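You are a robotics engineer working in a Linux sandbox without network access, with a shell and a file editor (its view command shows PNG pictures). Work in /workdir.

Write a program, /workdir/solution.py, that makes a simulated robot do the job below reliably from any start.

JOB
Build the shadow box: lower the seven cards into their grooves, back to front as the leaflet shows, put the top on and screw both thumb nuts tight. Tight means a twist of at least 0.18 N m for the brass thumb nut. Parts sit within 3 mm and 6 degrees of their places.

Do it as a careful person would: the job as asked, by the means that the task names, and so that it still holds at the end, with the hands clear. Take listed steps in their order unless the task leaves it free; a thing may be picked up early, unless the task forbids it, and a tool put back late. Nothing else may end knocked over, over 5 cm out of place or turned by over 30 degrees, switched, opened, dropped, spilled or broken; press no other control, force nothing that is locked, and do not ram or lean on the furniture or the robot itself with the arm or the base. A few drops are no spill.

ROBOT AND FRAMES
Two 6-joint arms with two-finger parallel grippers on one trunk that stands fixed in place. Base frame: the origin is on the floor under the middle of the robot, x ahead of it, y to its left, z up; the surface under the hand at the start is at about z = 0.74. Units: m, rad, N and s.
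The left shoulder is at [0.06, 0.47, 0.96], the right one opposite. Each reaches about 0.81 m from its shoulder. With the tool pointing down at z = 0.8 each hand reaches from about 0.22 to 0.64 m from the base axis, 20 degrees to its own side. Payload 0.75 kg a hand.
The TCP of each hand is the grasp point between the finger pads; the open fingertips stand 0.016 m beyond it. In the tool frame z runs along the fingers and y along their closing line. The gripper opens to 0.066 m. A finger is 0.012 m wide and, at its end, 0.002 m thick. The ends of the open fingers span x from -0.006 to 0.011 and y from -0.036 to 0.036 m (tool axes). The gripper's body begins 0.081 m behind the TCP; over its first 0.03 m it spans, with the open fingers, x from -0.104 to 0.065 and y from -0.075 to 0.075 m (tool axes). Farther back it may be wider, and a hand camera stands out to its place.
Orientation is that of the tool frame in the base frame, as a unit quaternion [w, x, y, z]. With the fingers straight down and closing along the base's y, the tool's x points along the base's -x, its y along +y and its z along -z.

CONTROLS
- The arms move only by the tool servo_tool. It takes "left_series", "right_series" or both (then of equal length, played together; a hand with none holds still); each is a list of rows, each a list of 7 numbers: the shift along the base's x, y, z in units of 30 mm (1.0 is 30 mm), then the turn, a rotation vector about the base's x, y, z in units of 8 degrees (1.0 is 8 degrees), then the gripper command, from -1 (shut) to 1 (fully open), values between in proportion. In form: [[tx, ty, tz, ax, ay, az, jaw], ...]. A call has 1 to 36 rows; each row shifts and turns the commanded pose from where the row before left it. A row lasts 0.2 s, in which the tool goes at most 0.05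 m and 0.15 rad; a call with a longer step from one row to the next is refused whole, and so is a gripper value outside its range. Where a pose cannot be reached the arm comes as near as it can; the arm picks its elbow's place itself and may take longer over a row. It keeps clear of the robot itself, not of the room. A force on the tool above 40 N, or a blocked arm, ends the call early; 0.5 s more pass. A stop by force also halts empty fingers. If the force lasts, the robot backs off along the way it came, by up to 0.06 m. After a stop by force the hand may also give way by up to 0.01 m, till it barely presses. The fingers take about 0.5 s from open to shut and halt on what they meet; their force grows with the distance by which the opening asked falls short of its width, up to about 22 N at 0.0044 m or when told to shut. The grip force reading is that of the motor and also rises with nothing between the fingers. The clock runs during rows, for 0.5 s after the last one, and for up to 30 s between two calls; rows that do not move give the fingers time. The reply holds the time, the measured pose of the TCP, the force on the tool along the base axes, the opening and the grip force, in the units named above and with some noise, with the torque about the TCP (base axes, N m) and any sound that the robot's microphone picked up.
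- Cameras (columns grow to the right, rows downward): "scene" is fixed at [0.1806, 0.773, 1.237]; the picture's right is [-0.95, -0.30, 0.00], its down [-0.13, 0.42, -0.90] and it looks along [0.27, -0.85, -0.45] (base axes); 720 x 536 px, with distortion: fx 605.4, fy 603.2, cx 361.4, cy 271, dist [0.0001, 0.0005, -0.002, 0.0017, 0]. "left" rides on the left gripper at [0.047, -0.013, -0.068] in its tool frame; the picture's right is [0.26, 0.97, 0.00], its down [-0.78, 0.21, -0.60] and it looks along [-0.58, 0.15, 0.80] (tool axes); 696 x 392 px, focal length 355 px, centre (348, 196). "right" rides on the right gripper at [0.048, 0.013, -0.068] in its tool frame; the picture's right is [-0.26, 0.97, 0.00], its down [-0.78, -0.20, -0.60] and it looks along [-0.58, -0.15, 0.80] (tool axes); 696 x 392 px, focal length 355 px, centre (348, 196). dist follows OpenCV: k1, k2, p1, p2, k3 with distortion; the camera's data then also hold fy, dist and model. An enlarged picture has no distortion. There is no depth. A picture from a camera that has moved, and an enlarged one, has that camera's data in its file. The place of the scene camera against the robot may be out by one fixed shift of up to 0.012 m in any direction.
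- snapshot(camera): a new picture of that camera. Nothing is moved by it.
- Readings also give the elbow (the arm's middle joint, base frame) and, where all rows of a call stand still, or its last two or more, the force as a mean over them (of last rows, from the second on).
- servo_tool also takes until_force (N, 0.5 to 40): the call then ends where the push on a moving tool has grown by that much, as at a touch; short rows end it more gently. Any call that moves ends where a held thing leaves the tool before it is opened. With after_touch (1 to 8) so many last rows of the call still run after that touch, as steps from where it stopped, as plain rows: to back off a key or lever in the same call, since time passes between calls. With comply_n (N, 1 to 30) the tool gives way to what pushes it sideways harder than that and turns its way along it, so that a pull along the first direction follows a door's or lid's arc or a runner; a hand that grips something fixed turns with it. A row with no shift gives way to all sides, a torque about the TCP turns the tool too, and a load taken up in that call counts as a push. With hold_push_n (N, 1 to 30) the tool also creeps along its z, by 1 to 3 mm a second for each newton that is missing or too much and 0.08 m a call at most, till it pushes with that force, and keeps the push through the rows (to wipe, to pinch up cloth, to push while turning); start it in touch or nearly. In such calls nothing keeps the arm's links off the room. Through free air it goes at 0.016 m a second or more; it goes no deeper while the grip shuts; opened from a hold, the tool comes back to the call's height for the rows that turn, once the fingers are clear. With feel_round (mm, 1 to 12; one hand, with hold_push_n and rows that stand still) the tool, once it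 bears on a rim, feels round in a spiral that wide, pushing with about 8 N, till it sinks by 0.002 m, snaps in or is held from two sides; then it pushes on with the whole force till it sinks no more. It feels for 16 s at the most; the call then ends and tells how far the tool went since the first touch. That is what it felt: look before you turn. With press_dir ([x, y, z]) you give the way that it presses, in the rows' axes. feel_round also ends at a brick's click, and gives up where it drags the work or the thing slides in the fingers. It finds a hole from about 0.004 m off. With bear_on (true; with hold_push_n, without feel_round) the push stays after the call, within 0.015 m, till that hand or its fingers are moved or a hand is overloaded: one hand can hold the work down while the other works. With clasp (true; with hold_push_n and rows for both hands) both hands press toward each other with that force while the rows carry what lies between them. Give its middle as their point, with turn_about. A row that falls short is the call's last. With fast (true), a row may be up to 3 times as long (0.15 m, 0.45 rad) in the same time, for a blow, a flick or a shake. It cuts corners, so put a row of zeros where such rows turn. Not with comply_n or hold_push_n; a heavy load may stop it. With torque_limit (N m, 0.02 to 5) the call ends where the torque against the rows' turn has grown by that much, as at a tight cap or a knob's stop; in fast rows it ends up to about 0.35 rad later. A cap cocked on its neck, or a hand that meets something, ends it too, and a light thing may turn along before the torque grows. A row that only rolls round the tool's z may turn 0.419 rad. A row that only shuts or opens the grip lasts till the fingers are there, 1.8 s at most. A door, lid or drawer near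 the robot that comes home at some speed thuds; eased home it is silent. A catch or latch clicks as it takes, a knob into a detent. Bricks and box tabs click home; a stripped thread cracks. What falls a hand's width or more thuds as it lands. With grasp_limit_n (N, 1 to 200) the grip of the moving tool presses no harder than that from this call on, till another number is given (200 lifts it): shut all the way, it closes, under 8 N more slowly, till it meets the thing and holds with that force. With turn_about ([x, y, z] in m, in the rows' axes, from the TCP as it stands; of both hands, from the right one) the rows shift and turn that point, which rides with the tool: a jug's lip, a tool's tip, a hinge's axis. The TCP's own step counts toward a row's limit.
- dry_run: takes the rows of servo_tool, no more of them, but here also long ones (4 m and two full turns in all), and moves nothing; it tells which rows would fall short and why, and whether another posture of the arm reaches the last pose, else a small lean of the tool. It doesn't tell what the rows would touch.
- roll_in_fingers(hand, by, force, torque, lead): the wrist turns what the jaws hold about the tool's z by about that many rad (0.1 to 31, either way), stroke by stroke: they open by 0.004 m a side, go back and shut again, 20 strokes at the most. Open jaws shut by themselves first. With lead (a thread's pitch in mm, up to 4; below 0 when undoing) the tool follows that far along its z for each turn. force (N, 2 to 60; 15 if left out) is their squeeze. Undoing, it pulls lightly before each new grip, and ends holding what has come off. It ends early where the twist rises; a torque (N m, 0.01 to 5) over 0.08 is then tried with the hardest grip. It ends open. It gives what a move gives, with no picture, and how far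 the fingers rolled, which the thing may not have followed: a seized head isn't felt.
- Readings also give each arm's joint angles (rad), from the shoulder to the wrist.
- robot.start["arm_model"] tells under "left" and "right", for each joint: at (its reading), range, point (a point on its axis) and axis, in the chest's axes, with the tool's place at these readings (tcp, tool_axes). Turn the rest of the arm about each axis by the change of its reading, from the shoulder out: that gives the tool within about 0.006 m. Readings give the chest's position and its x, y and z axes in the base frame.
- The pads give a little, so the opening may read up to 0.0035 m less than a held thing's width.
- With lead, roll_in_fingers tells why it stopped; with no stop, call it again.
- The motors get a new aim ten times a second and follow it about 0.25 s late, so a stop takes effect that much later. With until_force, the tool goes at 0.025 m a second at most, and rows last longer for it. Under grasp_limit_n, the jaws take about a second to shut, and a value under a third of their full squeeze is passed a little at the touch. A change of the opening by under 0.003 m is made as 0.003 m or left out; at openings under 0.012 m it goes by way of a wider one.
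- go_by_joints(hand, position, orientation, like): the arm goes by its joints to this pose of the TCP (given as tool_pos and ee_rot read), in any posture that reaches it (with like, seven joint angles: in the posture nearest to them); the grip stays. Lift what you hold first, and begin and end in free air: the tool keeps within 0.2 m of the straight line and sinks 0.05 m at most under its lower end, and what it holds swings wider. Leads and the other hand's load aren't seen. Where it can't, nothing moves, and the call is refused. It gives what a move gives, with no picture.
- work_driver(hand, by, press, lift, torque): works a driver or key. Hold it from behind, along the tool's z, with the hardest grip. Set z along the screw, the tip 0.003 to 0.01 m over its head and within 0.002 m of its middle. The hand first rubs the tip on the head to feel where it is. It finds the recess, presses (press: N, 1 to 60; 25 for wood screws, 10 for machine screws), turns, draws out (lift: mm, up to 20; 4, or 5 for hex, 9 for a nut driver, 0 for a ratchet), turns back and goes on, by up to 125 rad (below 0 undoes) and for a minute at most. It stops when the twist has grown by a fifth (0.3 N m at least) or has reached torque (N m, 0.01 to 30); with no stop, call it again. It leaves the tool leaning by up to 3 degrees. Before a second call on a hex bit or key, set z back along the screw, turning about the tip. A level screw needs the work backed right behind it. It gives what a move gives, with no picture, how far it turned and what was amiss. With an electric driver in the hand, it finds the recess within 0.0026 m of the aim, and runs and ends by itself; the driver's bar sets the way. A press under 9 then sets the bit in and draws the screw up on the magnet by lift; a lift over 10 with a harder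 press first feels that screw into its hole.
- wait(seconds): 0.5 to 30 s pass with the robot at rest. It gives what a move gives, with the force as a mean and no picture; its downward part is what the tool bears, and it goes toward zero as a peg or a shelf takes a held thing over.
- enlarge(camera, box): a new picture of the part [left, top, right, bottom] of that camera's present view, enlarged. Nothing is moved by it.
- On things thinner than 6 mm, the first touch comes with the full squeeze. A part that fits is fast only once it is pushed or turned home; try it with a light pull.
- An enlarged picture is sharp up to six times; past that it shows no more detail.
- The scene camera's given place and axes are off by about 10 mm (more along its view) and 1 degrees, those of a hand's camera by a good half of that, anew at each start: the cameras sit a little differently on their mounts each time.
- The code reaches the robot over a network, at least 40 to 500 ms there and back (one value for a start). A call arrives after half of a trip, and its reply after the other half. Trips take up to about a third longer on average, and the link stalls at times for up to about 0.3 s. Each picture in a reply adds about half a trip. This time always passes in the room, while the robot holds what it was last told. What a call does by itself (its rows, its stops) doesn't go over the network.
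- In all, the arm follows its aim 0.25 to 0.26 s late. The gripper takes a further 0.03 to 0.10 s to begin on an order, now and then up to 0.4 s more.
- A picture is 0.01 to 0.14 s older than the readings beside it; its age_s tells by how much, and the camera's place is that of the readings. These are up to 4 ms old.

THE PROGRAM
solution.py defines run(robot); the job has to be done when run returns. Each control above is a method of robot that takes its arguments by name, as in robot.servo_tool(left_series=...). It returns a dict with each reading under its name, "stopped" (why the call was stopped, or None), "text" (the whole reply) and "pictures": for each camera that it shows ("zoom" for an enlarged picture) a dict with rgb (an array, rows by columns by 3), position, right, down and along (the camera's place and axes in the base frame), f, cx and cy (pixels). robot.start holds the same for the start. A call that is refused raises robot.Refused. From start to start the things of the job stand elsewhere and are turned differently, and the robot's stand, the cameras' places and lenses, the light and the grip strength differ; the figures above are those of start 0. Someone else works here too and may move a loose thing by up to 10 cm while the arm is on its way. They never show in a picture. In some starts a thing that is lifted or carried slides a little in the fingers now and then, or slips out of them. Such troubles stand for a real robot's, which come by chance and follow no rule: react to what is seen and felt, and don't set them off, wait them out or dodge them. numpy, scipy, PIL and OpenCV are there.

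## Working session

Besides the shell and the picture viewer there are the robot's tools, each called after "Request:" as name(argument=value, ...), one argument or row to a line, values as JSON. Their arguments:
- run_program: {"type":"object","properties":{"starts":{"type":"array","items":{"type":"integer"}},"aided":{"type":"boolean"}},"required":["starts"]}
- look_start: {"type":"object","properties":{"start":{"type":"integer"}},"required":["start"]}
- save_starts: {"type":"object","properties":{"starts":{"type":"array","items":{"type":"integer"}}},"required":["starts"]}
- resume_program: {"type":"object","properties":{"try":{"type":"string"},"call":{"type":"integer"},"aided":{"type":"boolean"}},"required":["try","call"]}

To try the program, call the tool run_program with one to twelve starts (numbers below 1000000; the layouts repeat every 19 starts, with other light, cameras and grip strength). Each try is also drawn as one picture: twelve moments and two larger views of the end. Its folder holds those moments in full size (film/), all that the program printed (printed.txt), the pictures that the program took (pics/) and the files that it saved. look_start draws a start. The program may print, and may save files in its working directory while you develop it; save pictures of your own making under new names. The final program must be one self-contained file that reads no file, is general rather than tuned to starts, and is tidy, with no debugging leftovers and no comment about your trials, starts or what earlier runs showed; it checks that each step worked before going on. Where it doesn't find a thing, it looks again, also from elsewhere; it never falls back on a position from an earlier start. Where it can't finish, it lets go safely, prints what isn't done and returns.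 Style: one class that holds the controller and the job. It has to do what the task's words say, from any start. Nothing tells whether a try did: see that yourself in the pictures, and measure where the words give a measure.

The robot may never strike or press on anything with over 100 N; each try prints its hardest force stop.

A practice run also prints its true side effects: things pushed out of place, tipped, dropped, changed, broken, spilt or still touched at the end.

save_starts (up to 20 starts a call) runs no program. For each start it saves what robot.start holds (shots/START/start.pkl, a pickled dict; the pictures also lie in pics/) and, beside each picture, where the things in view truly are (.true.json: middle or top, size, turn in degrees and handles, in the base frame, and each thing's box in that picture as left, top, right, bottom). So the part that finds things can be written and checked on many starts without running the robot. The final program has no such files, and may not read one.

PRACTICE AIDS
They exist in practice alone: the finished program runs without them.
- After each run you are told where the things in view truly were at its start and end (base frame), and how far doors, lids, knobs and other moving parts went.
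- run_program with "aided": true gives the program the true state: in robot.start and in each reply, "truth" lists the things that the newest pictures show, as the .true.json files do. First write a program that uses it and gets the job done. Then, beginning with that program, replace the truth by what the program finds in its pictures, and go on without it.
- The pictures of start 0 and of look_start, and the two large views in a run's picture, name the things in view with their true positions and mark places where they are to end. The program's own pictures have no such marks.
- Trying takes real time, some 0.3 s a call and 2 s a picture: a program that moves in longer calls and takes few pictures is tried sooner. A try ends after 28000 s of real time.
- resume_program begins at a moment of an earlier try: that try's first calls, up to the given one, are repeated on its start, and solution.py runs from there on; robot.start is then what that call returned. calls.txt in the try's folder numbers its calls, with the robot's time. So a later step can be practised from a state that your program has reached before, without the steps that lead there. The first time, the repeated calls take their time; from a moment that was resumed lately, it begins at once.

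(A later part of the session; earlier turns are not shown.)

Request:
run_program(
  starts=[232,233,234,235,236,237,238,239,240,241,242,243],
)

```text
start 232: the program ran to its end; ended at 829 s after 534 calls; force stops 0; side effects: none; picture: runs/047_start232/film.png
truly, at the start (base frame, m): black tree card middle [0.46, -0.18, 0.787], turned -90.0 degrees; green meadow card middle [0.455, 0.195, 0.787], turned -90.0 degrees; teal pine wood card middle [0.58, -0.18, 0.787], turned -90.0 degrees; blue hill card middle [0.515, 0.195, 0.787], turned -90.0 degrees; purple mountain card middle [0.52, -0.18, 0.787], turned -90.0 degrees; pink cloud card middle [0.395, 0.195, 0.787], turned -90.0 degrees; yellow sun card middle [0.575, 0.195, 0.787], turned -90.0 degrees; oak top with a knob middle [0.58, 0.313, 0.766], turned -179.0 degrees; brass thumb nut middle [0.565, -0.317, 0.751], turned -16.0 degrees; brass thumb nut middle [0.485, -0.3, 0.751], turned 90.0 degrees; grooved oak frame middle [0.499, 0.01, 0.802], turned -90.0 degrees; shadow box project tray middle [0.48, 0.01, 0.75], turned -90.0 degrees
truly, at the end (base frame, m): black tree card middle [0.475, 0.007, 0.797], turned -90.0 degrees; green meadow card middle [0.484, 0.007, 0.797], turned -90.0 degrees; teal pine wood card middle [0.493, 0.007, 0.797], turned -90.0 degrees; oak top with a knob middle [0.501, 0.008, 0.851], turned 90.0 degrees; brass thumb nut middle [0.501, -0.06, 0.852], turned -43.0 degrees; brass thumb nut middle [0.502, 0.074, 0.852], turned 106.0 degrees; grooved oak frame middle [0.501, 0.007, 0.802], turned -90.0 degrees; shadow box project tray middle [0.48, 0.01, 0.75], turned -90.0 degrees
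Trouble with finding the parts: the pictures of the frame do not agree.
The right nut is down and bore 0.32 N m.
The left nut is down and bore 0.30 N m.
The shadow box is built.

start 233: the program ran to its end; ended at 999 s after 510 calls; force stops 0; side effects: none; picture: runs/047_start233/film.png
truly, at the start (base frame, m): black tree card middle [0.46, -0.18, 0.787], turned -90.0 degrees; green meadow card middle [0.455, 0.195, 0.787], turned -90.0 degrees; teal pine wood card middle [0.58, -0.18, 0.787], turned -90.0 degrees; blue hill card middle [0.515, 0.195, 0.787], turned -90.0 degrees; purple mountain card middle [0.52, -0.18, 0.787], turned -90.0 degrees; pink cloud card middle [0.395, 0.195, 0.787], turned -90.0 degrees; yellow sun card middle [0.575, 0.195, 0.787], turned -90.0 degrees; oak top with a knob middle [0.552, 0.403, 0.767], turned -144.0 degrees; brass thumb nut middle [0.555, -0.3, 0.751], turned 90.0 degrees; brass thumb nut middle [0.485, -0.3, 0.751], turned 90.0 degrees; grooved oak frame middle [0.5, 0.01, 0.802], turned -90.0 degrees; shadow box project tray middle [0.48, 0.01, 0.75], turned -90.0 degrees
truly, at the end (base frame, m): black tree card middle [0.474, 0.008, 0.797], turned -90.0 degrees; green meadow card middle [0.483, 0.008, 0.797], turned -90.0 degrees; teal pine wood card middle [0.492, 0.008, 0.797], turned -90.0 degrees; oak top with a knob middle [0.501, 0.009, 0.851], turned 90.0 degrees; brass thumb nut middle [0.501, 0.075, 0.852], turned 102.0 degrees; brass thumb nut middle [0.501, -0.059, 0.852], turned 58.0 degrees; grooved oak frame middle [0.501, 0.008, 0.802], turned -90.0 degrees; shadow box project tray middle [0.48, 0.01, 0.75], turned -90.0 degrees
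Trouble with putting the top on: it has slipped out of the fingers.
The right nut is down and bore 0.32 N m.
The left nut is down and bore 0.30 N m.
The shadow box is built.

start 234: the program ran to its end; ended at 819 s after 476 calls; force stops 0; side effects: none; picture: runs/047_start234/film.png
truly, at the start (base frame, m): black tree card middle [0.36, -0.18, 0.787], turned -90.0 degrees; green meadow card middle [0.355, 0.195, 0.787], turned -90.0 degrees; teal pine wood card middle [0.48, -0.18, 0.787], turned -90.0 degrees; blue hill card middle [0.415, 0.195, 0.787], turned -90.0 degrees; purple mountain card middle [0.42, -0.18, 0.787], turned -90.0 degrees; pink cloud card middle [0.295, 0.195, 0.787], turned -90.0 degrees; yellow sun card middle [0.475, 0.195, 0.787], turned -90.0 degrees; oak top with a knob middle [0.431, 0.401, 0.767], turned 107.0 degrees; brass thumb nut middle [0.455, -0.3, 0.751], turned 90.0 degrees; brass thumb nut middle [0.385, -0.3, 0.751], turned 90.0 degrees; grooved oak frame middle [0.399, 0.01, 0.802], turned -90.0 degrees; shadow box project tray middle [0.38, 0.01, 0.75], turned -90.0 degrees
truly, at the end (base frame, m): black tree card middle [0.375, 0.015, 0.797], turned -104.0 degrees; green meadow card middle [0.383, 0.013, 0.797], turned -104.0 degrees; teal pine wood card middle [0.392, 0.011, 0.797], turned -104.0 degrees; oak top with a knob middle [0.401, 0.009, 0.851], turned 76.0 degrees; brass thumb nut middle [0.417, 0.073, 0.852], turned 32.0 degrees; brass thumb nut middle [0.385, -0.057, 0.852], turned 33.0 degrees; grooved oak frame middle [0.4, 0.008, 0.802], turned -104.0 degrees; shadow box project tray middle [0.38, 0.01, 0.75], turned -90.0 degrees
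The right nut is down and bore 0.31 N m.
The left nut is down and bore 0.25 N m.
The shadow box is built.

start 235: the program ran to its end; ended at 830 s after 471 calls; force stops 0; side effects: none; picture: runs/047_start235/film.png
truly, at the start (base frame, m): black tree card middle [0.41, -0.18, 0.787], turned -90.0 degrees; green meadow card middle [0.405, 0.195, 0.787], turned -90.0 degrees; teal pine wood card middle [0.53, -0.18, 0.787], turned -90.0 degrees; blue hill card middle [0.465, 0.195, 0.787], turned -90.0 degrees; purple mountain card middle [0.47, -0.18, 0.787], turned -90.0 degrees; pink cloud card middle [0.345, 0.195, 0.787], turned -90.0 degrees; yellow sun card middle [0.525, 0.195, 0.787], turned -90.0 degrees; oak top with a knob middle [0.379, 0.382, 0.765], turned 44.0 degrees; brass thumb nut middle [0.505, -0.3, 0.751], turned 90.0 degrees; brass thumb nut middle [0.435, -0.3, 0.751], turned 90.0 degrees; grooved oak frame middle [0.449, 0.01, 0.802], turned -90.0 degrees; shadow box project tray middle [0.43, 0.01, 0.75], turned -90.0 degrees
truly, at the end (base frame, m): black tree card middle [0.403, 0.005, 0.797], turned -95.0 degrees; green meadow card middle [0.412, 0.004, 0.797], turned -95.0 degrees; teal pine wood card middle [0.421, 0.002, 0.797], turned -95.0 degrees; blue hill card middle [0.431, 0.002, 0.797], turned -96.0 degrees; oak top with a knob middle [0.43, 0.002, 0.851], turned -96.0 degrees; brass thumb nut middle [0.424, -0.065, 0.852], turned 55.0 degrees; brass thumb nut middle [0.437, 0.068, 0.852], turned 87.0 degrees; grooved oak frame middle [0.43, 0.002, 0.802], turned -95.0 degrees; shadow box project tray middle [0.43, 0.01, 0.75], turned -90.0 degrees
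Trouble with putting the right nut on: the fingers missed it.
The right nut is down and bore 0.31 N m.
The left nut is down and bore 0.30 N m.
The shadow box is built.

start 236: the program ran to its end; ended at 777 s after 480 calls; force stops 0; side effects: none; picture: runs/047_start236/film.png
truly, at the start (base frame, m): black tree card middle [0.46, -0.18, 0.787], turned -90.0 degrees; green meadow card middle [0.455, 0.195, 0.787], turned -90.0 degrees; teal pine wood card middle [0.58, -0.18, 0.787], turned -90.0 degrees; blue hill card middle [0.515, 0.195, 0.787], turned -90.0 degrees; purple mountain card middle [0.52, -0.18, 0.787], turned -90.0 degrees; pink cloud card middle [0.395, 0.195, 0.787], turned -90.0 degrees; yellow sun card middle [0.575, 0.195, 0.787], turned -90.0 degrees; oak top with a knob middle [0.588, 0.368, 0.767], turned 174.0 degrees; brass thumb nut middle [0.571, -0.312, 0.751], turned -27.0 degrees; brass thumb nut middle [0.485, -0.3, 0.751], turned 90.0 degrees; grooved oak frame middle [0.5, 0.01, 0.802], turned -90.0 degrees; shadow box project tray middle [0.48, 0.01, 0.75], turned -90.0 degrees
truly, at the end (base frame, m): black tree card middle [0.473, 0.009, 0.797], turned -90.0 degrees; green meadow card middle [0.482, 0.008, 0.797], turned -90.0 degrees; teal pine wood card middle [0.491, 0.008, 0.797], turned -90.0 degrees; oak top with a knob middle [0.499, 0.01, 0.851], turned 90.0 degrees; brass thumb nut middle [0.5, 0.076, 0.852], turned -18.0 degrees; brass thumb nut middle [0.499, -0.058, 0.852], turned 70.0 degrees; grooved oak frame middle [0.499, 0.009, 0.802], turned -90.0 degrees; shadow box project tray middle [0.48, 0.01, 0.75], turned -90.0 degrees
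The right nut is down and bore 0.33 N m.
The left nut is down and bore 0.31 N m.
The shadow box is built.

start 237: the program ran to its end; ended at 1606 s after 926 calls; force stops 0; side effects: none; picture: runs/047_start237/film.png
truly, at the start (base frame, m): black tree card middle [0.46, -0.18, 0.787], turned -90.0 degrees; green meadow card middle [0.455, 0.195, 0.787], turned -90.0 degrees; teal pine wood card middle [0.58, -0.18, 0.787], turned -90.0 degrees; blue hill card middle [0.515, 0.195, 0.787], turned -90.0 degrees; purple mountain card middle [0.52, -0.18, 0.787], turned -90.0 degrees; pink cloud card middle [0.395, 0.195, 0.787], turned -90.0 degrees; yellow sun card middle [0.575, 0.195, 0.787], turned -90.0 degrees; oak top with a knob middle [0.406, 0.357, 0.764], turned -112.0 degrees; brass thumb nut middle [0.555, -0.3, 0.751], turned 90.0 degrees; brass thumb nut middle [0.473, -0.295, 0.751], turned -165.0 degrees; grooved oak frame middle [0.499, 0.01, 0.802], turned -90.0 degrees; shadow box project tray middle [0.48, 0.01, 0.75], turned -90.0 degrees
truly, at the end (base frame, m): black tree card middle [0.4, -0.001, 0.797], turned -90.0 degrees; green meadow card middle [0.409, -0.001, 0.797], turned -90.0 degrees; teal pine wood card middle [0.418, -0.001, 0.797], turned -90.0 degrees; oak top with a knob middle [0.427, -0.002, 0.851], turned -91.0 degrees; brass thumb nut middle [0.427, -0.069, 0.852], turned 67.0 degrees; brass thumb nut middle [0.427, 0.065, 0.852], turned 179.0 degrees; grooved oak frame middle [0.426, -0.002, 0.802], turned -90.0 degrees; shadow box project tray middle [0.48, 0.01, 0.75], turned -90.0 degrees
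The right nut is down and bore 0.33 N m.
Trouble with tightening the left nut: the nut does not get tight.
Trouble with tightening the left nut: the nut does not get tight.
Trouble with tightening the left nut: the nut does not get tight.
Trouble with tightening the left nut: the nut does not get tight.
Trouble with tightening the left nut: the nut does not get tight.
Not done: tightening the left nut; putting the box back.

start 238: the program ran to its end; ended at 975 s after 635 calls; force stops 0; side effects: none; picture: runs/047_start238/film.png
truly, at the start (base frame, m): black tree card middle [0.51, -0.18, 0.787], turned -90.0 degrees; green meadow card middle [0.505, 0.195, 0.787], turned -90.0 degrees; teal pine wood card middle [0.63, -0.18, 0.787], turned -90.0 degrees; blue hill card middle [0.565, 0.195, 0.787], turned -90.0 degrees; purple mountain card middle [0.57, -0.18, 0.787], turned -90.0 degrees; pink cloud card middle [0.445, 0.195, 0.787], turned -90.0 degrees; yellow sun card middle [0.625, 0.195, 0.787], turned -90.0 degrees; oak top with a knob middle [0.477, 0.325, 0.763], turned 2.0 degrees; brass thumb nut middle [0.588, -0.32, 0.751], turned 67.0 degrees; brass thumb nut middle [0.535, -0.3, 0.751], turned 90.0 degrees; grooved oak frame middle [0.55, 0.01, 0.802], turned -90.0 degrees
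truly, at the end (base frame, m): black tree card middle [0.413, 0.032, 0.797], turned -94.0 degrees; green meadow card middle [0.422, 0.031, 0.797], turned -94.0 degrees; teal pine wood card middle [0.431, 0.031, 0.797], turned -94.0 degrees; oak top with a knob middle [0.439, 0.03, 0.851], turned -94.0 degrees; brass thumb nut middle [0.435, -0.037, 0.852], turned 57.0 degrees; brass thumb nut middle [0.445, 0.096, 0.855], turned 54.0 degrees; grooved oak frame middle [0.439, 0.03, 0.802], turned -94.0 degrees; shadow box project tray middle [0.53, 0.01, 0.75], turned -90.0 degrees
Trouble with putting the right nut on: the fingers missed it.
The right nut is down and bore 0.31 N m.
Trouble with tightening the left nut: the nut is not at the fingers.
Trouble with tightening the left nut: the nut is not at the fingers.
Trouble with tightening the left nut: the nut is not at the fingers.
Trouble with tightening the left nut: the nut is not at the fingers.
Trouble with tightening the left nut: the nut is not at the fingers.
Not done: tightening the left nut; putting the box back.

start 239: the program ran to its end; ended at 921 s after 524 calls; force stops 0; side effects: none; picture: runs/047_start239/film.png
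truly, at the start (base frame, m): black tree card middle [0.41, -0.28, 0.787], turned -90.0 degrees; green meadow card middle [0.405, 0.095, 0.787], turned -90.0 degrees; teal pine wood card middle [0.53, -0.28, 0.787], turned -90.0 degrees; blue hill card middle [0.465, 0.095, 0.787], turned -90.0 degrees; purple mountain card middle [0.47, -0.28, 0.787], turned -90.0 degrees; pink cloud card middle [0.345, 0.095, 0.787], turned -90.0 degrees; yellow sun card middle [0.525, 0.095, 0.787], turned -90.0 degrees; oak top with a knob middle [0.413, 0.274, 0.766], turned 100.0 degrees; brass thumb nut middle [0.505, -0.4, 0.751], turned 90.0 degrees; brass thumb nut middle [0.435, -0.4, 0.751], turned 90.0 degrees; grooved oak frame middle [0.45, -0.09, 0.802], turned -90.0 degrees; shadow box project tray middle [0.43, -0.09, 0.75], turned -90.0 degrees; shadow box leaflet middle [0.746, 0.015, 0.873], turned -89.0 degrees
truly, at the end (base frame, m): black tree card middle [0.422, -0.088, 0.797], turned -90.0 degrees; green meadow card middle [0.432, -0.088, 0.797], turned -90.0 degrees; teal pine wood card middle [0.441, -0.088, 0.797], turned -90.0 degrees; blue hill card middle [0.45, -0.089, 0.797], turned -90.0 degrees; oak top with a knob middle [0.449, -0.088, 0.851], turned 90.0 degrees; brass thumb nut middle [0.449, -0.155, 0.852], turned 69.0 degrees; brass thumb nut middle [0.45, -0.021, 0.852], turned 63.0 degrees; grooved oak frame middle [0.449, -0.088, 0.802], turned -90.0 degrees; shadow box project tray middle [0.43, -0.09, 0.75], turned -90.0 degrees
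The right nut is down and bore 0.28 N m.
The left nut is down and bore 0.32 N m.
The shadow box is built.

start 240: the program ran to its end; ended at 944 s after 473 calls; force stops 0; side effects: none; picture: runs/047_start240/film.png
truly, at the start (base frame, m): black tree card middle [0.46, -0.18, 0.787], turned -90.0 degrees; green meadow card middle [0.455, 0.195, 0.787], turned -90.0 degrees; teal pine wood card middle [0.58, -0.18, 0.787], turned -90.0 degrees; blue hill card middle [0.515, 0.195, 0.787], turned -90.0 degrees; purple mountain card middle [0.52, -0.18, 0.787], turned -90.0 degrees; pink cloud card middle [0.395, 0.195, 0.787], turned -90.0 degrees; yellow sun card middle [0.575, 0.195, 0.787], turned -90.0 degrees; oak top with a knob middle [0.406, 0.353, 0.766], turned -6.0 degrees; brass thumb nut middle [0.555, -0.3, 0.751], turned 90.0 degrees; brass thumb nut middle [0.485, -0.3, 0.751], turned 90.0 degrees; grooved oak frame middle [0.499, 0.01, 0.802], turned -90.0 degrees; shadow box project tray middle [0.48, 0.01, 0.75], turned -90.0 degrees
truly, at the end (base frame, m): black tree card middle [0.474, 0.01, 0.797], turned -90.0 degrees; green meadow card middle [0.483, 0.01, 0.797], turned -90.0 degrees; teal pine wood card middle [0.492, 0.01, 0.797], turned -90.0 degrees; oak top with a knob middle [0.501, 0.011, 0.851], turned -90.0 degrees; brass thumb nut middle [0.501, 0.077, 0.852], turned 80.0 degrees; brass thumb nut middle [0.501, -0.057, 0.852], turned 70.0 degrees; grooved oak frame middle [0.501, 0.01, 0.802], turned -90.0 degrees; shadow box project tray middle [0.48, 0.01, 0.75], turned -90.0 degrees
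The right nut is down and bore 0.32 N m.
The left nut is down and bore 0.28 N m.
The shadow box is built.

start 241: the program ran to its end; ended at 766 s after 492 calls; force stops 0; side effects: none; picture: runs/047_start241/film.png
truly, at the start (base frame, m): black tree card middle [0.41, -0.18, 0.787], turned -90.0 degrees; green meadow card middle [0.405, 0.195, 0.787], turned -90.0 degrees; teal pine wood card middle [0.53, -0.18, 0.787], turned -90.0 degrees; blue hill card middle [0.465, 0.195, 0.787], turned -90.0 degrees; purple mountain card middle [0.47, -0.18, 0.787], turned -90.0 degrees; pink cloud card middle [0.345, 0.195, 0.787], turned -90.0 degrees; yellow sun card middle [0.525, 0.195, 0.787], turned -90.0 degrees; oak top with a knob middle [0.465, 0.363, 0.766], turned -63.0 degrees; brass thumb nut middle [0.498, -0.28, 0.751], turned 155.0 degrees; brass thumb nut middle [0.439, -0.284, 0.751], turned -98.0 degrees; grooved oak frame middle [0.449, 0.01, 0.802], turned -90.0 degrees; shadow box project tray middle [0.43, 0.01, 0.75], turned -90.0 degrees; shadow box leaflet middle [0.72, 0.031, 0.873], turned -96.0 degrees
truly, at the end (base frame, m): black tree card middle [0.413, 0.015, 0.797], turned -102.0 degrees; green meadow card middle [0.422, 0.014, 0.797], turned -103.0 degrees; teal pine wood card middle [0.431, 0.011, 0.797], turned -102.0 degrees; oak top with a knob middle [0.44, 0.01, 0.851], turned -103.0 degrees; brass thumb nut middle [0.454, 0.075, 0.852], turned 106.0 degrees; brass thumb nut middle [0.426, -0.056, 0.852], turned -152.0 degrees; grooved oak frame middle [0.44, 0.01, 0.802], turned -102.0 degrees; shadow box project tray middle [0.43, 0.01, 0.75], turned -90.0 degrees
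The right nut is down and bore 0.31 N m.
The left nut is down and bore 0.32 N m.
The shadow box is built.

start 242: the program ran to its end; ended at 892 s after 531 calls; force stops 0; side effects: none; picture: runs/047_start242/film.png
truly, at the start (base frame, m): black tree card middle [0.51, -0.23, 0.787], turned -90.0 degrees; green meadow card middle [0.505, 0.145, 0.787], turned -90.0 degrees; teal pine wood card middle [0.63, -0.23, 0.787], turned -90.0 degrees; blue hill card middle [0.565, 0.145, 0.787], turned -90.0 degrees; purple mountain card middle [0.57, -0.23, 0.787], turned -90.0 degrees; pink cloud card middle [0.445, 0.145, 0.787], turned -90.0 degrees; yellow sun card middle [0.625, 0.145, 0.787], turned -90.0 degrees; oak top with a knob middle [0.432, 0.289, 0.766], turned -12.0 degrees; brass thumb nut middle [0.585, -0.356, 0.751], turned 146.0 degrees; brass thumb nut middle [0.535, -0.35, 0.751], turned 90.0 degrees; grooved oak frame middle [0.55, -0.04, 0.802], turned -90.0 degrees; shadow box project tray middle [0.53, -0.04, 0.75], turned -90.0 degrees
truly, at the end (base frame, m): black tree card middle [0.523, -0.038, 0.797], turned -90.0 degrees; green meadow card middle [0.532, -0.038, 0.797], turned -90.0 degrees; teal pine wood card middle [0.541, -0.038, 0.797], turned -90.0 degrees; oak top with a knob middle [0.55, -0.037, 0.851], turned -90.0 degrees; brass thumb nut middle [0.55, -0.105, 0.852], turned 101.0 degrees; brass thumb nut middle [0.55, 0.029, 0.852], turned 117.0 degrees; grooved oak frame middle [0.55, -0.038, 0.802], turned -90.0 degrees; shadow box project tray middle [0.53, -0.04, 0.75], turned -90.0 degrees
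Trouble with putting the right nut on: the nut is not at the fingers.
The right nut is down and bore 0.32 N m.
The left nut is down and bore 0.31 N m.
The shadow box is built.

start 243: the program ran to its end; ended at 771 s after 429 calls; force stops 0; side effects: none; picture: runs/047_start243/film.png
truly, at the start (base frame, m): black tree card middle [0.51, -0.23, 0.787], turned -90.0 degrees; green meadow card middle [0.505, 0.145, 0.787], turned -90.0 degrees; teal pine wood card middle [0.63, -0.23, 0.787], turned -90.0 degrees; blue hill card middle [0.565, 0.145, 0.787], turned -90.0 degrees; purple mountain card middle [0.57, -0.23, 0.787], turned -90.0 degrees; pink cloud card middle [0.445, 0.145, 0.787], turned -90.0 degrees; yellow sun card middle [0.625, 0.145, 0.787], turned -90.0 degrees; oak top with a knob middle [0.494, 0.358, 0.767], turned 73.0 degrees; brass thumb nut middle [0.605, -0.35, 0.751], turned 90.0 degrees; brass thumb nut middle [0.535, -0.35, 0.751], turned 90.0 degrees; grooved oak frame middle [0.55, -0.04, 0.802], turned -90.0 degrees; shadow box project tray middle [0.53, -0.04, 0.75], turned -90.0 degrees
truly, at the end (base frame, m): black tree card middle [0.522, -0.038, 0.797], turned -89.0 degrees; green meadow card middle [0.531, -0.038, 0.797], turned -90.0 degrees; teal pine wood card middle [0.54, -0.038, 0.797], turned -90.0 degrees; oak top with a knob middle [0.549, -0.037, 0.851], turned 91.0 degrees; brass thumb nut middle [0.548, 0.029, 0.852], turned 115.0 degrees; brass thumb nut middle [0.549, -0.105, 0.852], turned 73.0 degrees; grooved oak frame middle [0.548, -0.038, 0.802], turned -90.0 degrees; shadow box project tray middle [0.53, -0.04, 0.75], turned -90.0 degrees
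The right nut is down and bore 0.32 N m.
The left nut is down and bore 0.31 N m.
The shadow box is built.
```

```bash
cd /workdir && awk '/STEP tightening the right/{p=1} p' runs/047_start237/log.txt | grep -vE " mv | box |  off | nut 0| off " | cut -c1-230 | head -130
```

```text
262 477.5 STEP tightening the right nut
270 497.8 wobble [23.   15.63 -0.98]
277 506.1 height 4.749
284 518.4 height 3.865
292 532.6 height 3.095
299 545.5 height 2.687
305 556.8 height 2.165
312 568.8 height 1.736
319 581.9 height 1.348
326 593.8 height 1.017
333 607.3 height 0.906
340 620.9 height 0.251
348 635.6 height 0.239
360 656.0 height -0.03
361 663.0    servo_tool STOP stopped in row 18 (right hand): the torque grew by the amount asked; the commanded pose is now the measured one ['stopped in row 18 (right hand): the torque grew by the amount asked; the commanded pose
362 664.5 twist 0.182 0.023 2.399 32.9
363 665.9 twist 0.182 0.023 2.443 32.9
364 667.3 twist 0.233 0.023 2.479 33.2
365 668.8 twist 0.231 0.023 2.517 33.4
366 670.2 twist 0.237 0.023 2.558 33.2
367 671.7 twist 0.358 0.023 2.595 33.4
368 673.1 twist 0.296 0.023 2.636 33.2
373 680.3 STEP tightening the left nut
382 703.6 wobble [ 16.1  -19.73  -2.1 ]
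387 709.0 height 4.541
393 719.5 height 3.84
400 731.9 height 3.824
407 744.1 height 3.488
415 757.9 height 3.23
422 770.0 height 3.082
430 783.5 height 2.492
433 790.3 height 1.777
440 802.6 height 1.785
450 818.4 height 1.42
456 829.0 height 0.776
462 842.3 height 0.79
463 844.6    servo_tool STOP stopped in row 3 (left hand): the torque grew by the amount asked; the commanded pose is now the measured one ['stopped in row 3 (left hand): the torque grew by the amount asked; the commanded pose is 
464 846.1 twist 0.148 0.025 -2.355 32.6
465 847.5 twist 0.018 0.025 -2.304 33.0
466 849.0 twist -0.01 0.024 -2.268 33.3
467 850.4 twist -0.008 0.024 -2.223 32.9
468 851.8 twist -0.021 0.024 -2.185 32.5
469 853.3 twist 0.038 0.023 -2.148 32.8
470 854.7 twist 0.116 0.023 -2.114 33.1
471 856.2 twist 0.134 0.023 -2.076 33.0
472 857.6 twist 0.169 0.023 -2.033 32.7
476 868.3 wobble [  8.53 -10.61  -0.83]
481 873.8 height 0.343
482 876.2    servo_tool STOP stopped in row 3 (left hand): the torque grew by the amount asked; the commanded pose is now the measured one ['stopped in row 3 (left hand): the torque grew by the amount asked; the commanded pose is 
483 877.6 twist 0.049 0.024 -2.327 32.4
484 879.1 twist -0.034 0.024 -2.277 33.3
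485 880.5 twist -0.079 0.024 -2.244 32.5
486 881.9 twist 0.004 0.023 -2.205 33.3
487 883.4 twist 0.124 0.023 -2.166 33.4
488 884.8 twist 0.146 0.023 -2.127 32.9
489 886.3 twist 0.139 0.023 -2.09 32.8
490 887.7 twist 0.174 0.023 -2.052 32.8
491 889.1 twist 0.137 0.023 -2.016 33.0
495 899.7 wobble [  8.22 -11.87  -0.92]
502 908.2 height 0.068
503 910.5    servo_tool STOP stopped in row 3 (left hand): the torque grew by the amount asked; the commanded pose is now the measured one ['stopped in row 3 (left hand): the torque grew by the amount asked; the commanded pose is 
504 912.0 twist 0.088 0.024 -2.33 32.9
505 913.5 twist 0.08 0.024 -2.286 33.1
506 914.9 twist -0.063 0.023 -2.244 33.1
507 916.3 twist 0.084 0.023 -2.21 33.0
508 917.8 twist 0.097 0.023 -2.174 33.5
509 919.2 twist 0.089 0.023 -2.131 33.2
510 920.7 twist 0.122 0.023 -2.097 32.7
511 922.1 twist 0.151 0.023 -2.052 33.3
512 923.5 twist 0.203 0.023 -2.016 32.9
516 934.2 wobble [ 12.07 -10.84  -1.  ]
521 940.0 height 0.216
522 942.3    servo_tool STOP stopped in row 4 (left hand): the torque grew by the amount asked; the commanded pose is now the measured one ['stopped in row 4 (left hand): the torque grew by the amount asked; the commanded pose is 
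523 943.8 twist 0.008 0.024 -2.304 33.1
524 945.2 twist -0.013 0.024 -2.27 33.4
525 946.6 twist 0.085 0.023 -2.231 33.3
526 948.1 twist 0.126 0.023 -2.199 33.2
527 949.5 twist 0.122 0.023 -2.152 33.1
528 951.0 twist 0.153 0.023 -2.117 33.0
529 952.4 twist 0.147 0.023 -2.078 32.7
530 953.8 twist 0.177 0.023 -2.037 33.0
531 955.3 twist 0.17 0.023 -2.002 32.8
533 958.4 TROUBLE tightening the left nut the nut does not get tight
533 958.4 STEP tightening the left nut
541 972.7 frame 0.628 [ 0.43 -0.62 -0.6  -0.27 -0.42  1.51]
548 987.2 wobble [ 14.64 -20.62  -1.3 ]
557 998.5 height 0.931
558 1000.9    servo_tool STOP stopped in row 3 (left hand): the torque grew by the amount asked; the commanded pose is now the measured one ['stopped in row 3 (left hand): the torque grew by the amount asked; the commanded pose is
559 1002.3 twist 0.133 0.025 -2.35 32.7
560 1003.8 twist 0.1 0.025 -2.303 33.0
561 1005.2 twist 0.124 0.025 -2.268 33.1
562 1006.6 twist -0.069 0.024 -2.212 32.8
563 1008.1 twist -0.057 0.024 -2.179 33.0
564 1009.5 twist -0.035 0.024 -2.14 33.0
565 1011.0 twist 0.02 0.023 -2.102 32.3
566 1012.4 twist 0.132 0.023 -2.066 33.1
567 1013.9 twist 0.165 0.023 -2.033 33.3
571 1024.3 wobble [ 9.84 -8.79 -0.75]
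577 1031.2 height 0.252
578 1033.5    servo_tool STOP stopped in row 3 (left hand): the torque grew by the amount asked; the commanded pose is now the measured one ['stopped in row 3 (left hand): the torque grew by the amount asked; the commanded pose is
579 1035.0 twist -0.028 0.024 -2.321 33.5
580 1036.4 twist 0.013 0.023 -2.284 32.9
581 1037.8 twist 0.094 0.023 -2.248 33.1
582 1039.3 twist 0.083 0.023 -2.208 32.6
583 1040.7 twist 0.106 0.023 -2.169 33.4
584 1042.2 twist 0.152 0.023 -2.136 33.0
585 1043.6 twist 0.165 0.023 -2.093 33.4
586 1045.0 twist 0.149 0.023 -2.054 33.1
587 1046.5 twist 0.173 0.023 -2.016 33.1
591 1057.3 wobble [  8.41 -11.18  -0.83]
599 1067.3 height 0.386
600 1069.6    servo_tool STOP stopped in row 3 (left hand): the torque grew by the amount asked; the commanded pose is now the measured one ['stopped in row 3 (left hand): the torque grew by the amount asked; the commanded pose is
601 1071.1 twist -0.013 0.024 -2.321 32.6
602 1072.5 twist -0.016 0.023 -2.278 32.6
603 1073.9 twist 0.085 0.023 -2.239 33.4
604 1075.4 twist 0.09 0.023 -2.205 33.1
605 1076.8 twist 0.108 0.023 -2.167 32.8
606 1078.2 twist 0.152 0.023 -2.128 33.3
607 1079.7 twist 0.121 0.023 -2.087 32.5
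608 1081.1 twist 0.087 0.023 -2.049 32.9
609 1082.6 twist 0.195 0.023 -2.01 33.2
613 1093.4 wobble [  9.85 -12.47  -0.92]
622 1104.6 height 0.469
623 1106.9    servo_tool STOP stopped in row 3 (left hand): the torque grew by the amount asked; the commanded pose is now the measured one ['stopped in row 3 (left hand): the torque grew by the amount asked; the commanded pose is
624 1108.3 twist 0.124 0.025 -2.329 32.8
625 1109.8 twist 0.103 0.025 -2.288 32.9
626 1111.2 twist -0.069 0.024 -2.24 33.6
627 1112.6 twist -0.053 0.024 -2.201 33.0
628 1114.1 twist -0.018 0.024 -2.164 32.8
629 1115.5 twist 0.013 0.023 -2.127 33.1
```

```bash
cd /workdir && awk '/STEP tightening the left/{p=1} p' runs/047_start238/log.txt | cut -c1-200 | head -110
```

```text
491 736.6 STEP tightening the left nut
492 744.5   mv right [436. -83. 903.] [-97.  55.  -7.] err [-2.6 -1.1 -0.9] 3.4deg st 0.426 F [-3.1, -3.1, -1.1] op 0.0502
493 745.6   mv right [437. -79. 881.] [-97.  55.  -7.] err [0.4 0.4 0.9] 0.5deg st 0.426 F [-2.7, 0.0, 0.3] op 0.0502
494 745.6 nut 0.897 [-0.36  2.06 -2.34  0.59  0.24 -0.  ] [-6.35 -0.91 45.91] in frame [ -0.36 -64.94 101.26]
495 747.5   mv right [439. -56. 864.] [-97.  55.  -7.] err [-0.9 -1.3 -2.9] 0.4deg st 0.439 F [-2.8, -3.0, 0.7] op 0.0502
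496 748.7   mv right [439. -56. 864.] [-97.  55.  -7.] err [1.3 0.7 0.9] 0.4deg st 0.439 F [2.9, 1.9, -1.3] op 0.0502
498 758.5   mv left [457.  87. 904.] [-57.   0.   0.] err [-0.9  1.2 -2.6] 3.4deg st 0.570 F [12.2, -11.4, 2.5] op 0.0356
499 760.5 wobble [ 15.44 -19.76  -0.95]
500 760.5 nut 0.917 [-7.66  3.73 -8.54  1.32 -0.96 -0.  ] [ 0.94  2.12 68.41] in frame [-7.66 70.73 95.06]
500 760.5 box 0.688 [-1.28 -0.4  -0.38  0.01 -0.16  0.38]
500 760.5 off [  4.34  -6.98 -48.  ]
501 762.3   mv left [450.  92. 882.] [83.  0.  0.] err [-0.5  0.8 -9.5] 1.1deg st 0.556 F [8.4, -7.7, -0.1] op 0.0356
502 763.5   mv left [450.  92. 882.] [83.  0.  0.] err [ 0.6  0.4 -1. ] 0.5deg st 0.556 F [3.1, -3.8, -0.4] op 0.0356
503 765.0   mv left [450.  92. 864.] [83.  0.  0.] err [-1.4  1.7  0.5] 0.3deg st 0.553 F [-4.0, 2.7, -1.2] op 0.0356
504 766.2   mv left [450.  92. 864.] [83.  0.  0.] err [-0.1 -0.6  0. ] 0.2deg st 0.553 F [-3.7, 5.0, -2.2] op 0.0356
505 766.2 nut 0.409
505 766.2 TROUBLE tightening the left nut the nut is not at the fingers
505 766.2 STEP tightening the left nut
508 769.9   mv left [450.  91. 914.] [83. -0. -0.] err [ 1.8 -1.9 -1.3] 0.3deg st 0.564 F [10.8, -11.4, 3.3] op 0.0556
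511 773.3   mv right [440. -55. 915.] [-96.  55.  -7.] err [-0.3  1.1 -3.6] 0.4deg st 0.446 F [3.3, 1.2, -2.2] op 0.0446
512 779.8   mv left [356. 166. 959.] [-65. -26.  -7.] err [ 1.3 -0.5  9.3] 2.8deg st 0.389 F [1.6, -0.2, -1.5] op 0.0656
513 779.8 frame 0.739 [ 5.33  0.58 -2.87 -0.46 -2.35  0.43]
514 781.7   mv right [437. -82. 901.] [-96.  55.  -6.] err [-1.5  0.8 10. ] 0.9deg st 0.428 F [-3.2, -3.0, 1.3] op 0.0496
515 783.1   mv right [437. -78. 878.] [-96.  55.  -6.] err [ 0.6 -1.9 -7.6] 0.6deg st 0.428 F [0.9, 0.0, -0.5] op 0.0496
516 783.1 nut 0.889 [ 0.14  1.11 -0.12  1.22  2.51  0.  ] [ 3.67 -0.25 40.77] in frame [  0.14 -65.89 103.48]
517 785.0   mv right [440. -56. 864.] [-96.  55.  -6.] err [ 0.3  0.1 -0.7] 0.3deg st 0.441 F [0.6, 0.0, -0.7] op 0.0496
519 790.0   mv left [454.  88. 900.] [-56.   0.   0.] err [-3.5  2.  -9.8] 1.3deg st 0.566 F [-4.0, 5.4, -1.9] op 0.0356
520 792.1 wobble [ 18.49 -23.33  -0.19]
521 792.1 nut 0.908 [-6.85  2.1  -4.2   1.75  1.33  0.  ] [ 1.26 -0.5  57.86] in frame [-6.85 69.1  99.4 ]
521 792.1 box 0.669 [-6.88 -9.61 -6.12  0.08 -0.   -0.03]
521 792.1 off [  2.98  -1.97 -37.79]
522 793.8   mv left [449.  91. 882.] [84.  0.  0.] err [  0.3   1.2 -10.5] 0.8deg st 0.557 F [10.7, -10.2, 1.6] op 0.0356
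523 795.0   mv left [449.  91. 882.] [84.  0.  0.] err [-0.1  0.4 -0.7] 0.3deg st 0.557 F [-1.6, 0.6, -0.9] op 0.0356
524 796.4   mv left [449.  91. 864.] [84.  0.  0.] err [ 0.3 -0.4  1.3] 0.3deg st 0.553 F [8.2, -7.6, 1.2] op 0.0356
525 797.6   mv left [449.  91. 864.] [84.  0.  0.] err [-0.5  1.   1.3] 0.3deg st 0.553 F [-9.6, 8.9, -2.2] op 0.0356
526 798.9   mv left [449.  91. 864.] [84.  0.  0.] err [-0.2  0.3 -1.5] 0.4deg st 0.553 F [-2.1, 1.5, -0.7] op 0.0356
527 800.1   mv left [449.  91. 864.] [84.  0.  0.] err [ 0.1 -1.5 -0.4] 0.4deg st 0.553 F [3.5, -4.1, -0.1] op 0.0356
528 800.1 nut 0.409
528 800.1 TROUBLE tightening the left nut the nut is not at the fingers
528 800.1 STEP tightening the left nut
531 803.8   mv left [449.  90. 914.] [84. -0. -0.] err [ 1.2  0.  -2.7] 0.4deg st 0.565 F [11.4, -11.4, 2.4] op 0.0556
534 807.2   mv right [440. -56. 914.] [-96.  55.  -6.] err [ 1.3  0.5 -1.1] 0.2deg st 0.447 F [-0.8, -0.3, -1.7] op 0.0448
535 813.6   mv left [349. 158. 951.] [-65. -26.  -7.] err [ 1.9 -1.2  8.4] 3.6deg st 0.386 F [1.6, -0.6, -1.6] op 0.0656
536 813.6 frame 0.721 [10.32  9.47  5.76  0.06 -2.39  0.26]
537 815.6   mv right [437. -83. 901.] [-96.  55.  -6.] err [0.4 0.2 6.2] 0.6deg st 0.428 F [0.2, -1.3, 0.5] op 0.0497
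538 816.8   mv right [437. -79. 878.] [-96.  55.  -6.] err [ 1.4 -1.8 -1.6] 0.2deg st 0.428 F [3.3, 0.5, 1.0] op 0.0497
539 816.8 nut 0.9 [0.42 1.72 0.22 0.61 2.31 0.  ] [-0.89 -0.86 44.5 ] in frame [  0.42 -65.28 103.82]
540 818.6   mv right [440. -57. 864.] [-96.  55.  -6.] err [-3.2 -1.4 -3.1] 0.5deg st 0.442 F [-2.9, -2.6, 0.8] op 0.0497
541 819.9   mv right [440. -57. 864.] [-96.  55.  -6.] err [0.7 0.8 0.5] 0.3deg st 0.442 F [-0.8, -0.9, 0.7] op 0.0497
543 824.6   mv left [453.  87. 901.] [-56.   0.   0.] err [-2.4  3.3 -8.7] 1.1deg st 0.566 F [-2.7, 1.6, -2.7] op 0.0356
544 826.9 wobble [ 15.61 -25.19  -0.09]
545 826.9 nut 0.931 [-6.07  3.39 -5.6   1.32  1.07 -0.  ] [ 1.08  0.07 59.85] in frame [-6.07 70.39 98.  ]
545 826.9 box 0.6 [-4.4   0.92 -0.67  0.22  0.66 -0.72]
545 826.9 off [  3.68  -1.66 -39.76]
546 828.5   mv left [449.  91. 882.] [83.  0.  0.] err [  0.3  -0.1 -11.9] 1.4deg st 0.557 F [4.2, -4.3, -0.8] op 0.0356
547 829.7   mv left [449.  91. 882.] [83.  0.  0.] err [0.5 0.3 2.5] 0.5deg st 0.557 F [7.0, -7.9, 0.6] op 0.0356
548 830.9   mv left [449.  91. 882.] [83.  0.  0.] err [-1.3  1.6  1.7] 0.3deg st 0.557 F [-9.4, 9.5, -3.6] op 0.0356
549 832.3   mv left [449.  91. 882.] [83.  0.  0.] err [-0.8 -0.4  0. ] 0.1deg st 0.557 F [-8.3, 8.7, -1.9] op 0.0356
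550 833.9   mv left [449.  91. 864.] [83.  0.  0.] err [1.4 0.6 3.1] 0.1deg st 0.553 F [2.9, -1.8, 0.6] op 0.0356
551 835.1   mv left [449.  91. 864.] [83.  0.  0.] err [-0.5 -0.6 -2.6] 0.2deg st 0.553 F [-3.5, 3.9, -2.2] op 0.0356
552 836.3   mv left [449.  91. 864.] [83.  0.  0.] err [-0.2 -0.7 -2.3] 0.0deg st 0.553 F [10.4, -9.8, 1.5] op 0.0356
553 837.5   mv left [449.  91. 864.] [83.  0.  0.] err [-1.   0.2 -1.5] 0.4deg st 0.553 F [-1.5, 1.3, -2.7] op 0.0356
554 837.5 nut 0.813 [-4.47  2.34 -5.18  1.51 -1.29 -0.08] [ 1.63 -0.1  17.84] in frame [-4.47 69.34 98.42]
554 837.5 box 0.385 [-7.76  0.17  2.08  0.18 -0.   -0.28]
554 837.5 off [-0.86  0.01  2.15]
555 839.1   mv left [448.  91. 865.] [83.  0.  0.] err [ 1.2 -0.6  1.2] 0.3deg st 0.553 F [10.2, -11.2, 0.4] op 0.0356
556 840.3   mv left [448.  91. 865.] [83.  0.  0.] err [-0.1  1.6 -0.7] 0.3deg st 0.553 F [1.1, -1.5, -2.7] op 0.0356
557 841.5   mv left [448.  91. 865.] [83.  0.  0.] err [-0.4  1.1  0.6] 0.3deg st 0.553 F [1.2, -0.3, -1.4] op 0.0356
558 841.5 nut 0.868 [-4.63  2.4  -5.33  1.13 -1.29 -0.  ] [ 1.8  -0.39 20.7 ] in frame [-4.63 69.4  98.27]
558 841.5 box 0.39 [-8.38  3.33  3.5   0.21 -0.01 -0.24]
558 841.5 off [-1.01  0.35 -0.71]
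558 841.5 height -2.335
561 851.1 nut 0.885 [-5.24  2.93 -5.8   1.32 -1.13 -0.  ] [-1.46  2.31 31.91] in frame [-5.24 69.93 97.8 ]
561 851.1 box 0.632 [ 0.36 -0.83  0.81  0.14 -0.07  0.33]
561 851.1 off [  1.87  -1.74 -11.95]
562 852.8   mv left [448.  91. 864.] [84.  0.  0.] err [-0.5 -0.1 -8.6] 0.9deg st 0.552 F [-4.8, 5.6, -0.7] op 0.0361
563 854.1   mv left [448.  91. 864.] [84.  0.  0.] err [ 0.2  0.1 -3.4] 0.3deg st 0.552 F [10.7, -10.7, 0.0] op 0.036
564 855.3   mv left [448.  91. 864.] [84.  0.  0.] err [-0.7  1.1  0.1] 0.3deg st 0.552 F [7.9, -9.0, 0.3] op 0.036
565 855.3 nut 0.859 [-5.39  3.26 -5.76  1.06 -1.34  0.07] [ 2.1  -0.5  19.92] in frame [-5.39 70.26 97.84]
565 855.3 box 0.601 [1.53 2.54 2.37 0.18 0.01 0.23]
565 855.3 off [-1.35  0.42  0.07]
565 855.3 height -4.641
568 863.9 nut 0.872 [-8.35  2.38 -8.01  1.57 -1.11 -0.  ] [-0.36  1.63 29.79] in frame [-8.35 69.38 95.59]
568 863.9 box 0.561 [0.9  6.32 5.16 0.35 0.02 0.63]
568 863.9 off [ 0.98 -1.34 -9.8 ]
569 865.4   mv left [446.  93. 864.] [85.  0.  0.] err [-1.1  0.3 -6.2] 0.6deg st 0.549 F [-4.0, 4.5, -1.8] op 0.0358
570 866.6   mv left [446.  93. 864.] [85.  0.  0.] err [-0.2  0.5 -1.7] 0.3deg st 0.549 F [-2.6, 2.6, -1.6] op 0.0358
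571 867.9   mv left [446.  93. 864.] [85.  0.  0.] err [1.1 0.4 0.8] 0.1deg st 0.549 F [-7.5, 7.8, -3.5] op 0.0358
572 867.9 nut 0.853 [ -8.75  -4.24 -12.53   1.07  -1.1    0.  ] [ 1.5   1.18 20.89] in frame [-8.75 62.76 91.07]
572 867.9 box 0.563 [1.35 0.73 1.42 0.11 0.   0.2 ]
572 867.9 off [-0.79 -1.2  -0.89]
572 867.9 height -10.529
575 877.5 nut 0.287
575 877.5 TROUBLE tightening the left nut the nut is not at the fingers
575 877.5 STEP tightening the left nut
578 881.1   mv left [448.  91. 924.] [85. -1. -1.] err [ -0.1   0.3 -10.9] 1.0deg st 0.564 F [7.2, -7.9, 2.2] op 0.056
581 884.5   mv right [439. -55. 914.] [-96.  55.  -5.] err [ 1.2  1.3 -2.6] 0.2deg st 0.448 F [5.8, 3.1, -2.1] op 0.0442
582 891.0   mv left [358. 176. 964.] [-65. -26.  -7.] err [ 2.6 -1.3  8. ] 3.4deg st 0.388 F [5.0, -2.5, 0.3] op 0.066
583 891.0 frame 0.721 [ 1.95 -6.73 -8.31 -0.48 -2.37  0.53]
584 892.9   mv right [438. -79. 901.] [-95.  55.  -4.] err [ 0.7  1.4 10.6] 1.2deg st 0.433 F [-0.8, -1.7, 1.5] op 0.0502
585 894.3   mv right [438. -75. 878.] [-95.  55.  -4.] err [-0.3 -2.  -6.6] 0.6deg st 0.433 F [-1.5, 0.3, -0.6] op 0.0502
586 894.3 nut 0.881 [-0.25  0.23  0.24  1.18  2.38  0.  ] [ 2.8   0.46 40.52] in frame [ -0.25 -66.77 103.84]
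587 895.9   mv right [440. -55. 864.] [-95.  55.  -4.] err [-1.  -0.9 -2.8] 0.5deg st 0.445 F [0.2, -0.4, -0.3] op 0.0502
588 897.1   mv right [440. -55. 864.] [-95.  55.  -4.] err [-0.1 -1.  -2.7] 0.3deg st 0.445 F [1.4, 0.2, -2.9] op 0.0502
589 898.3   mv right [440. -55. 864.] [-95.  55.  -4.] err [1.1 1.4 1.3] 0.5deg st 0.445 F [5.5, 2.9, -2.2] op 0.0502
590 899.5   mv right [440. -55. 864.] [-95.  55.  -4.] err [0.3 0.6 1.1] 0.3deg st 0.445 F [3.4, 1.8, -1.9] op 0.0502
592 904.9   mv left [450.  91. 900.] [-55.   0.   0.] err [-1.1  1.9 -6.1] 0.7deg st 0.561 F [4.8, -3.7, 0.2] op 0.036
593 906.9 wobble [ 17.7  -21.01   0.15]
594 906.9 nut 0.895 [-6.75  1.91 -5.13  1.79  0.95 -0.  ] [ 2.2   1.08 59.67] in frame [-6.75 68.91 98.47]
594 906.9 box 0.656 [-7.59 -8.64 -5.62 -0.03  0.   -0.4 ]
```

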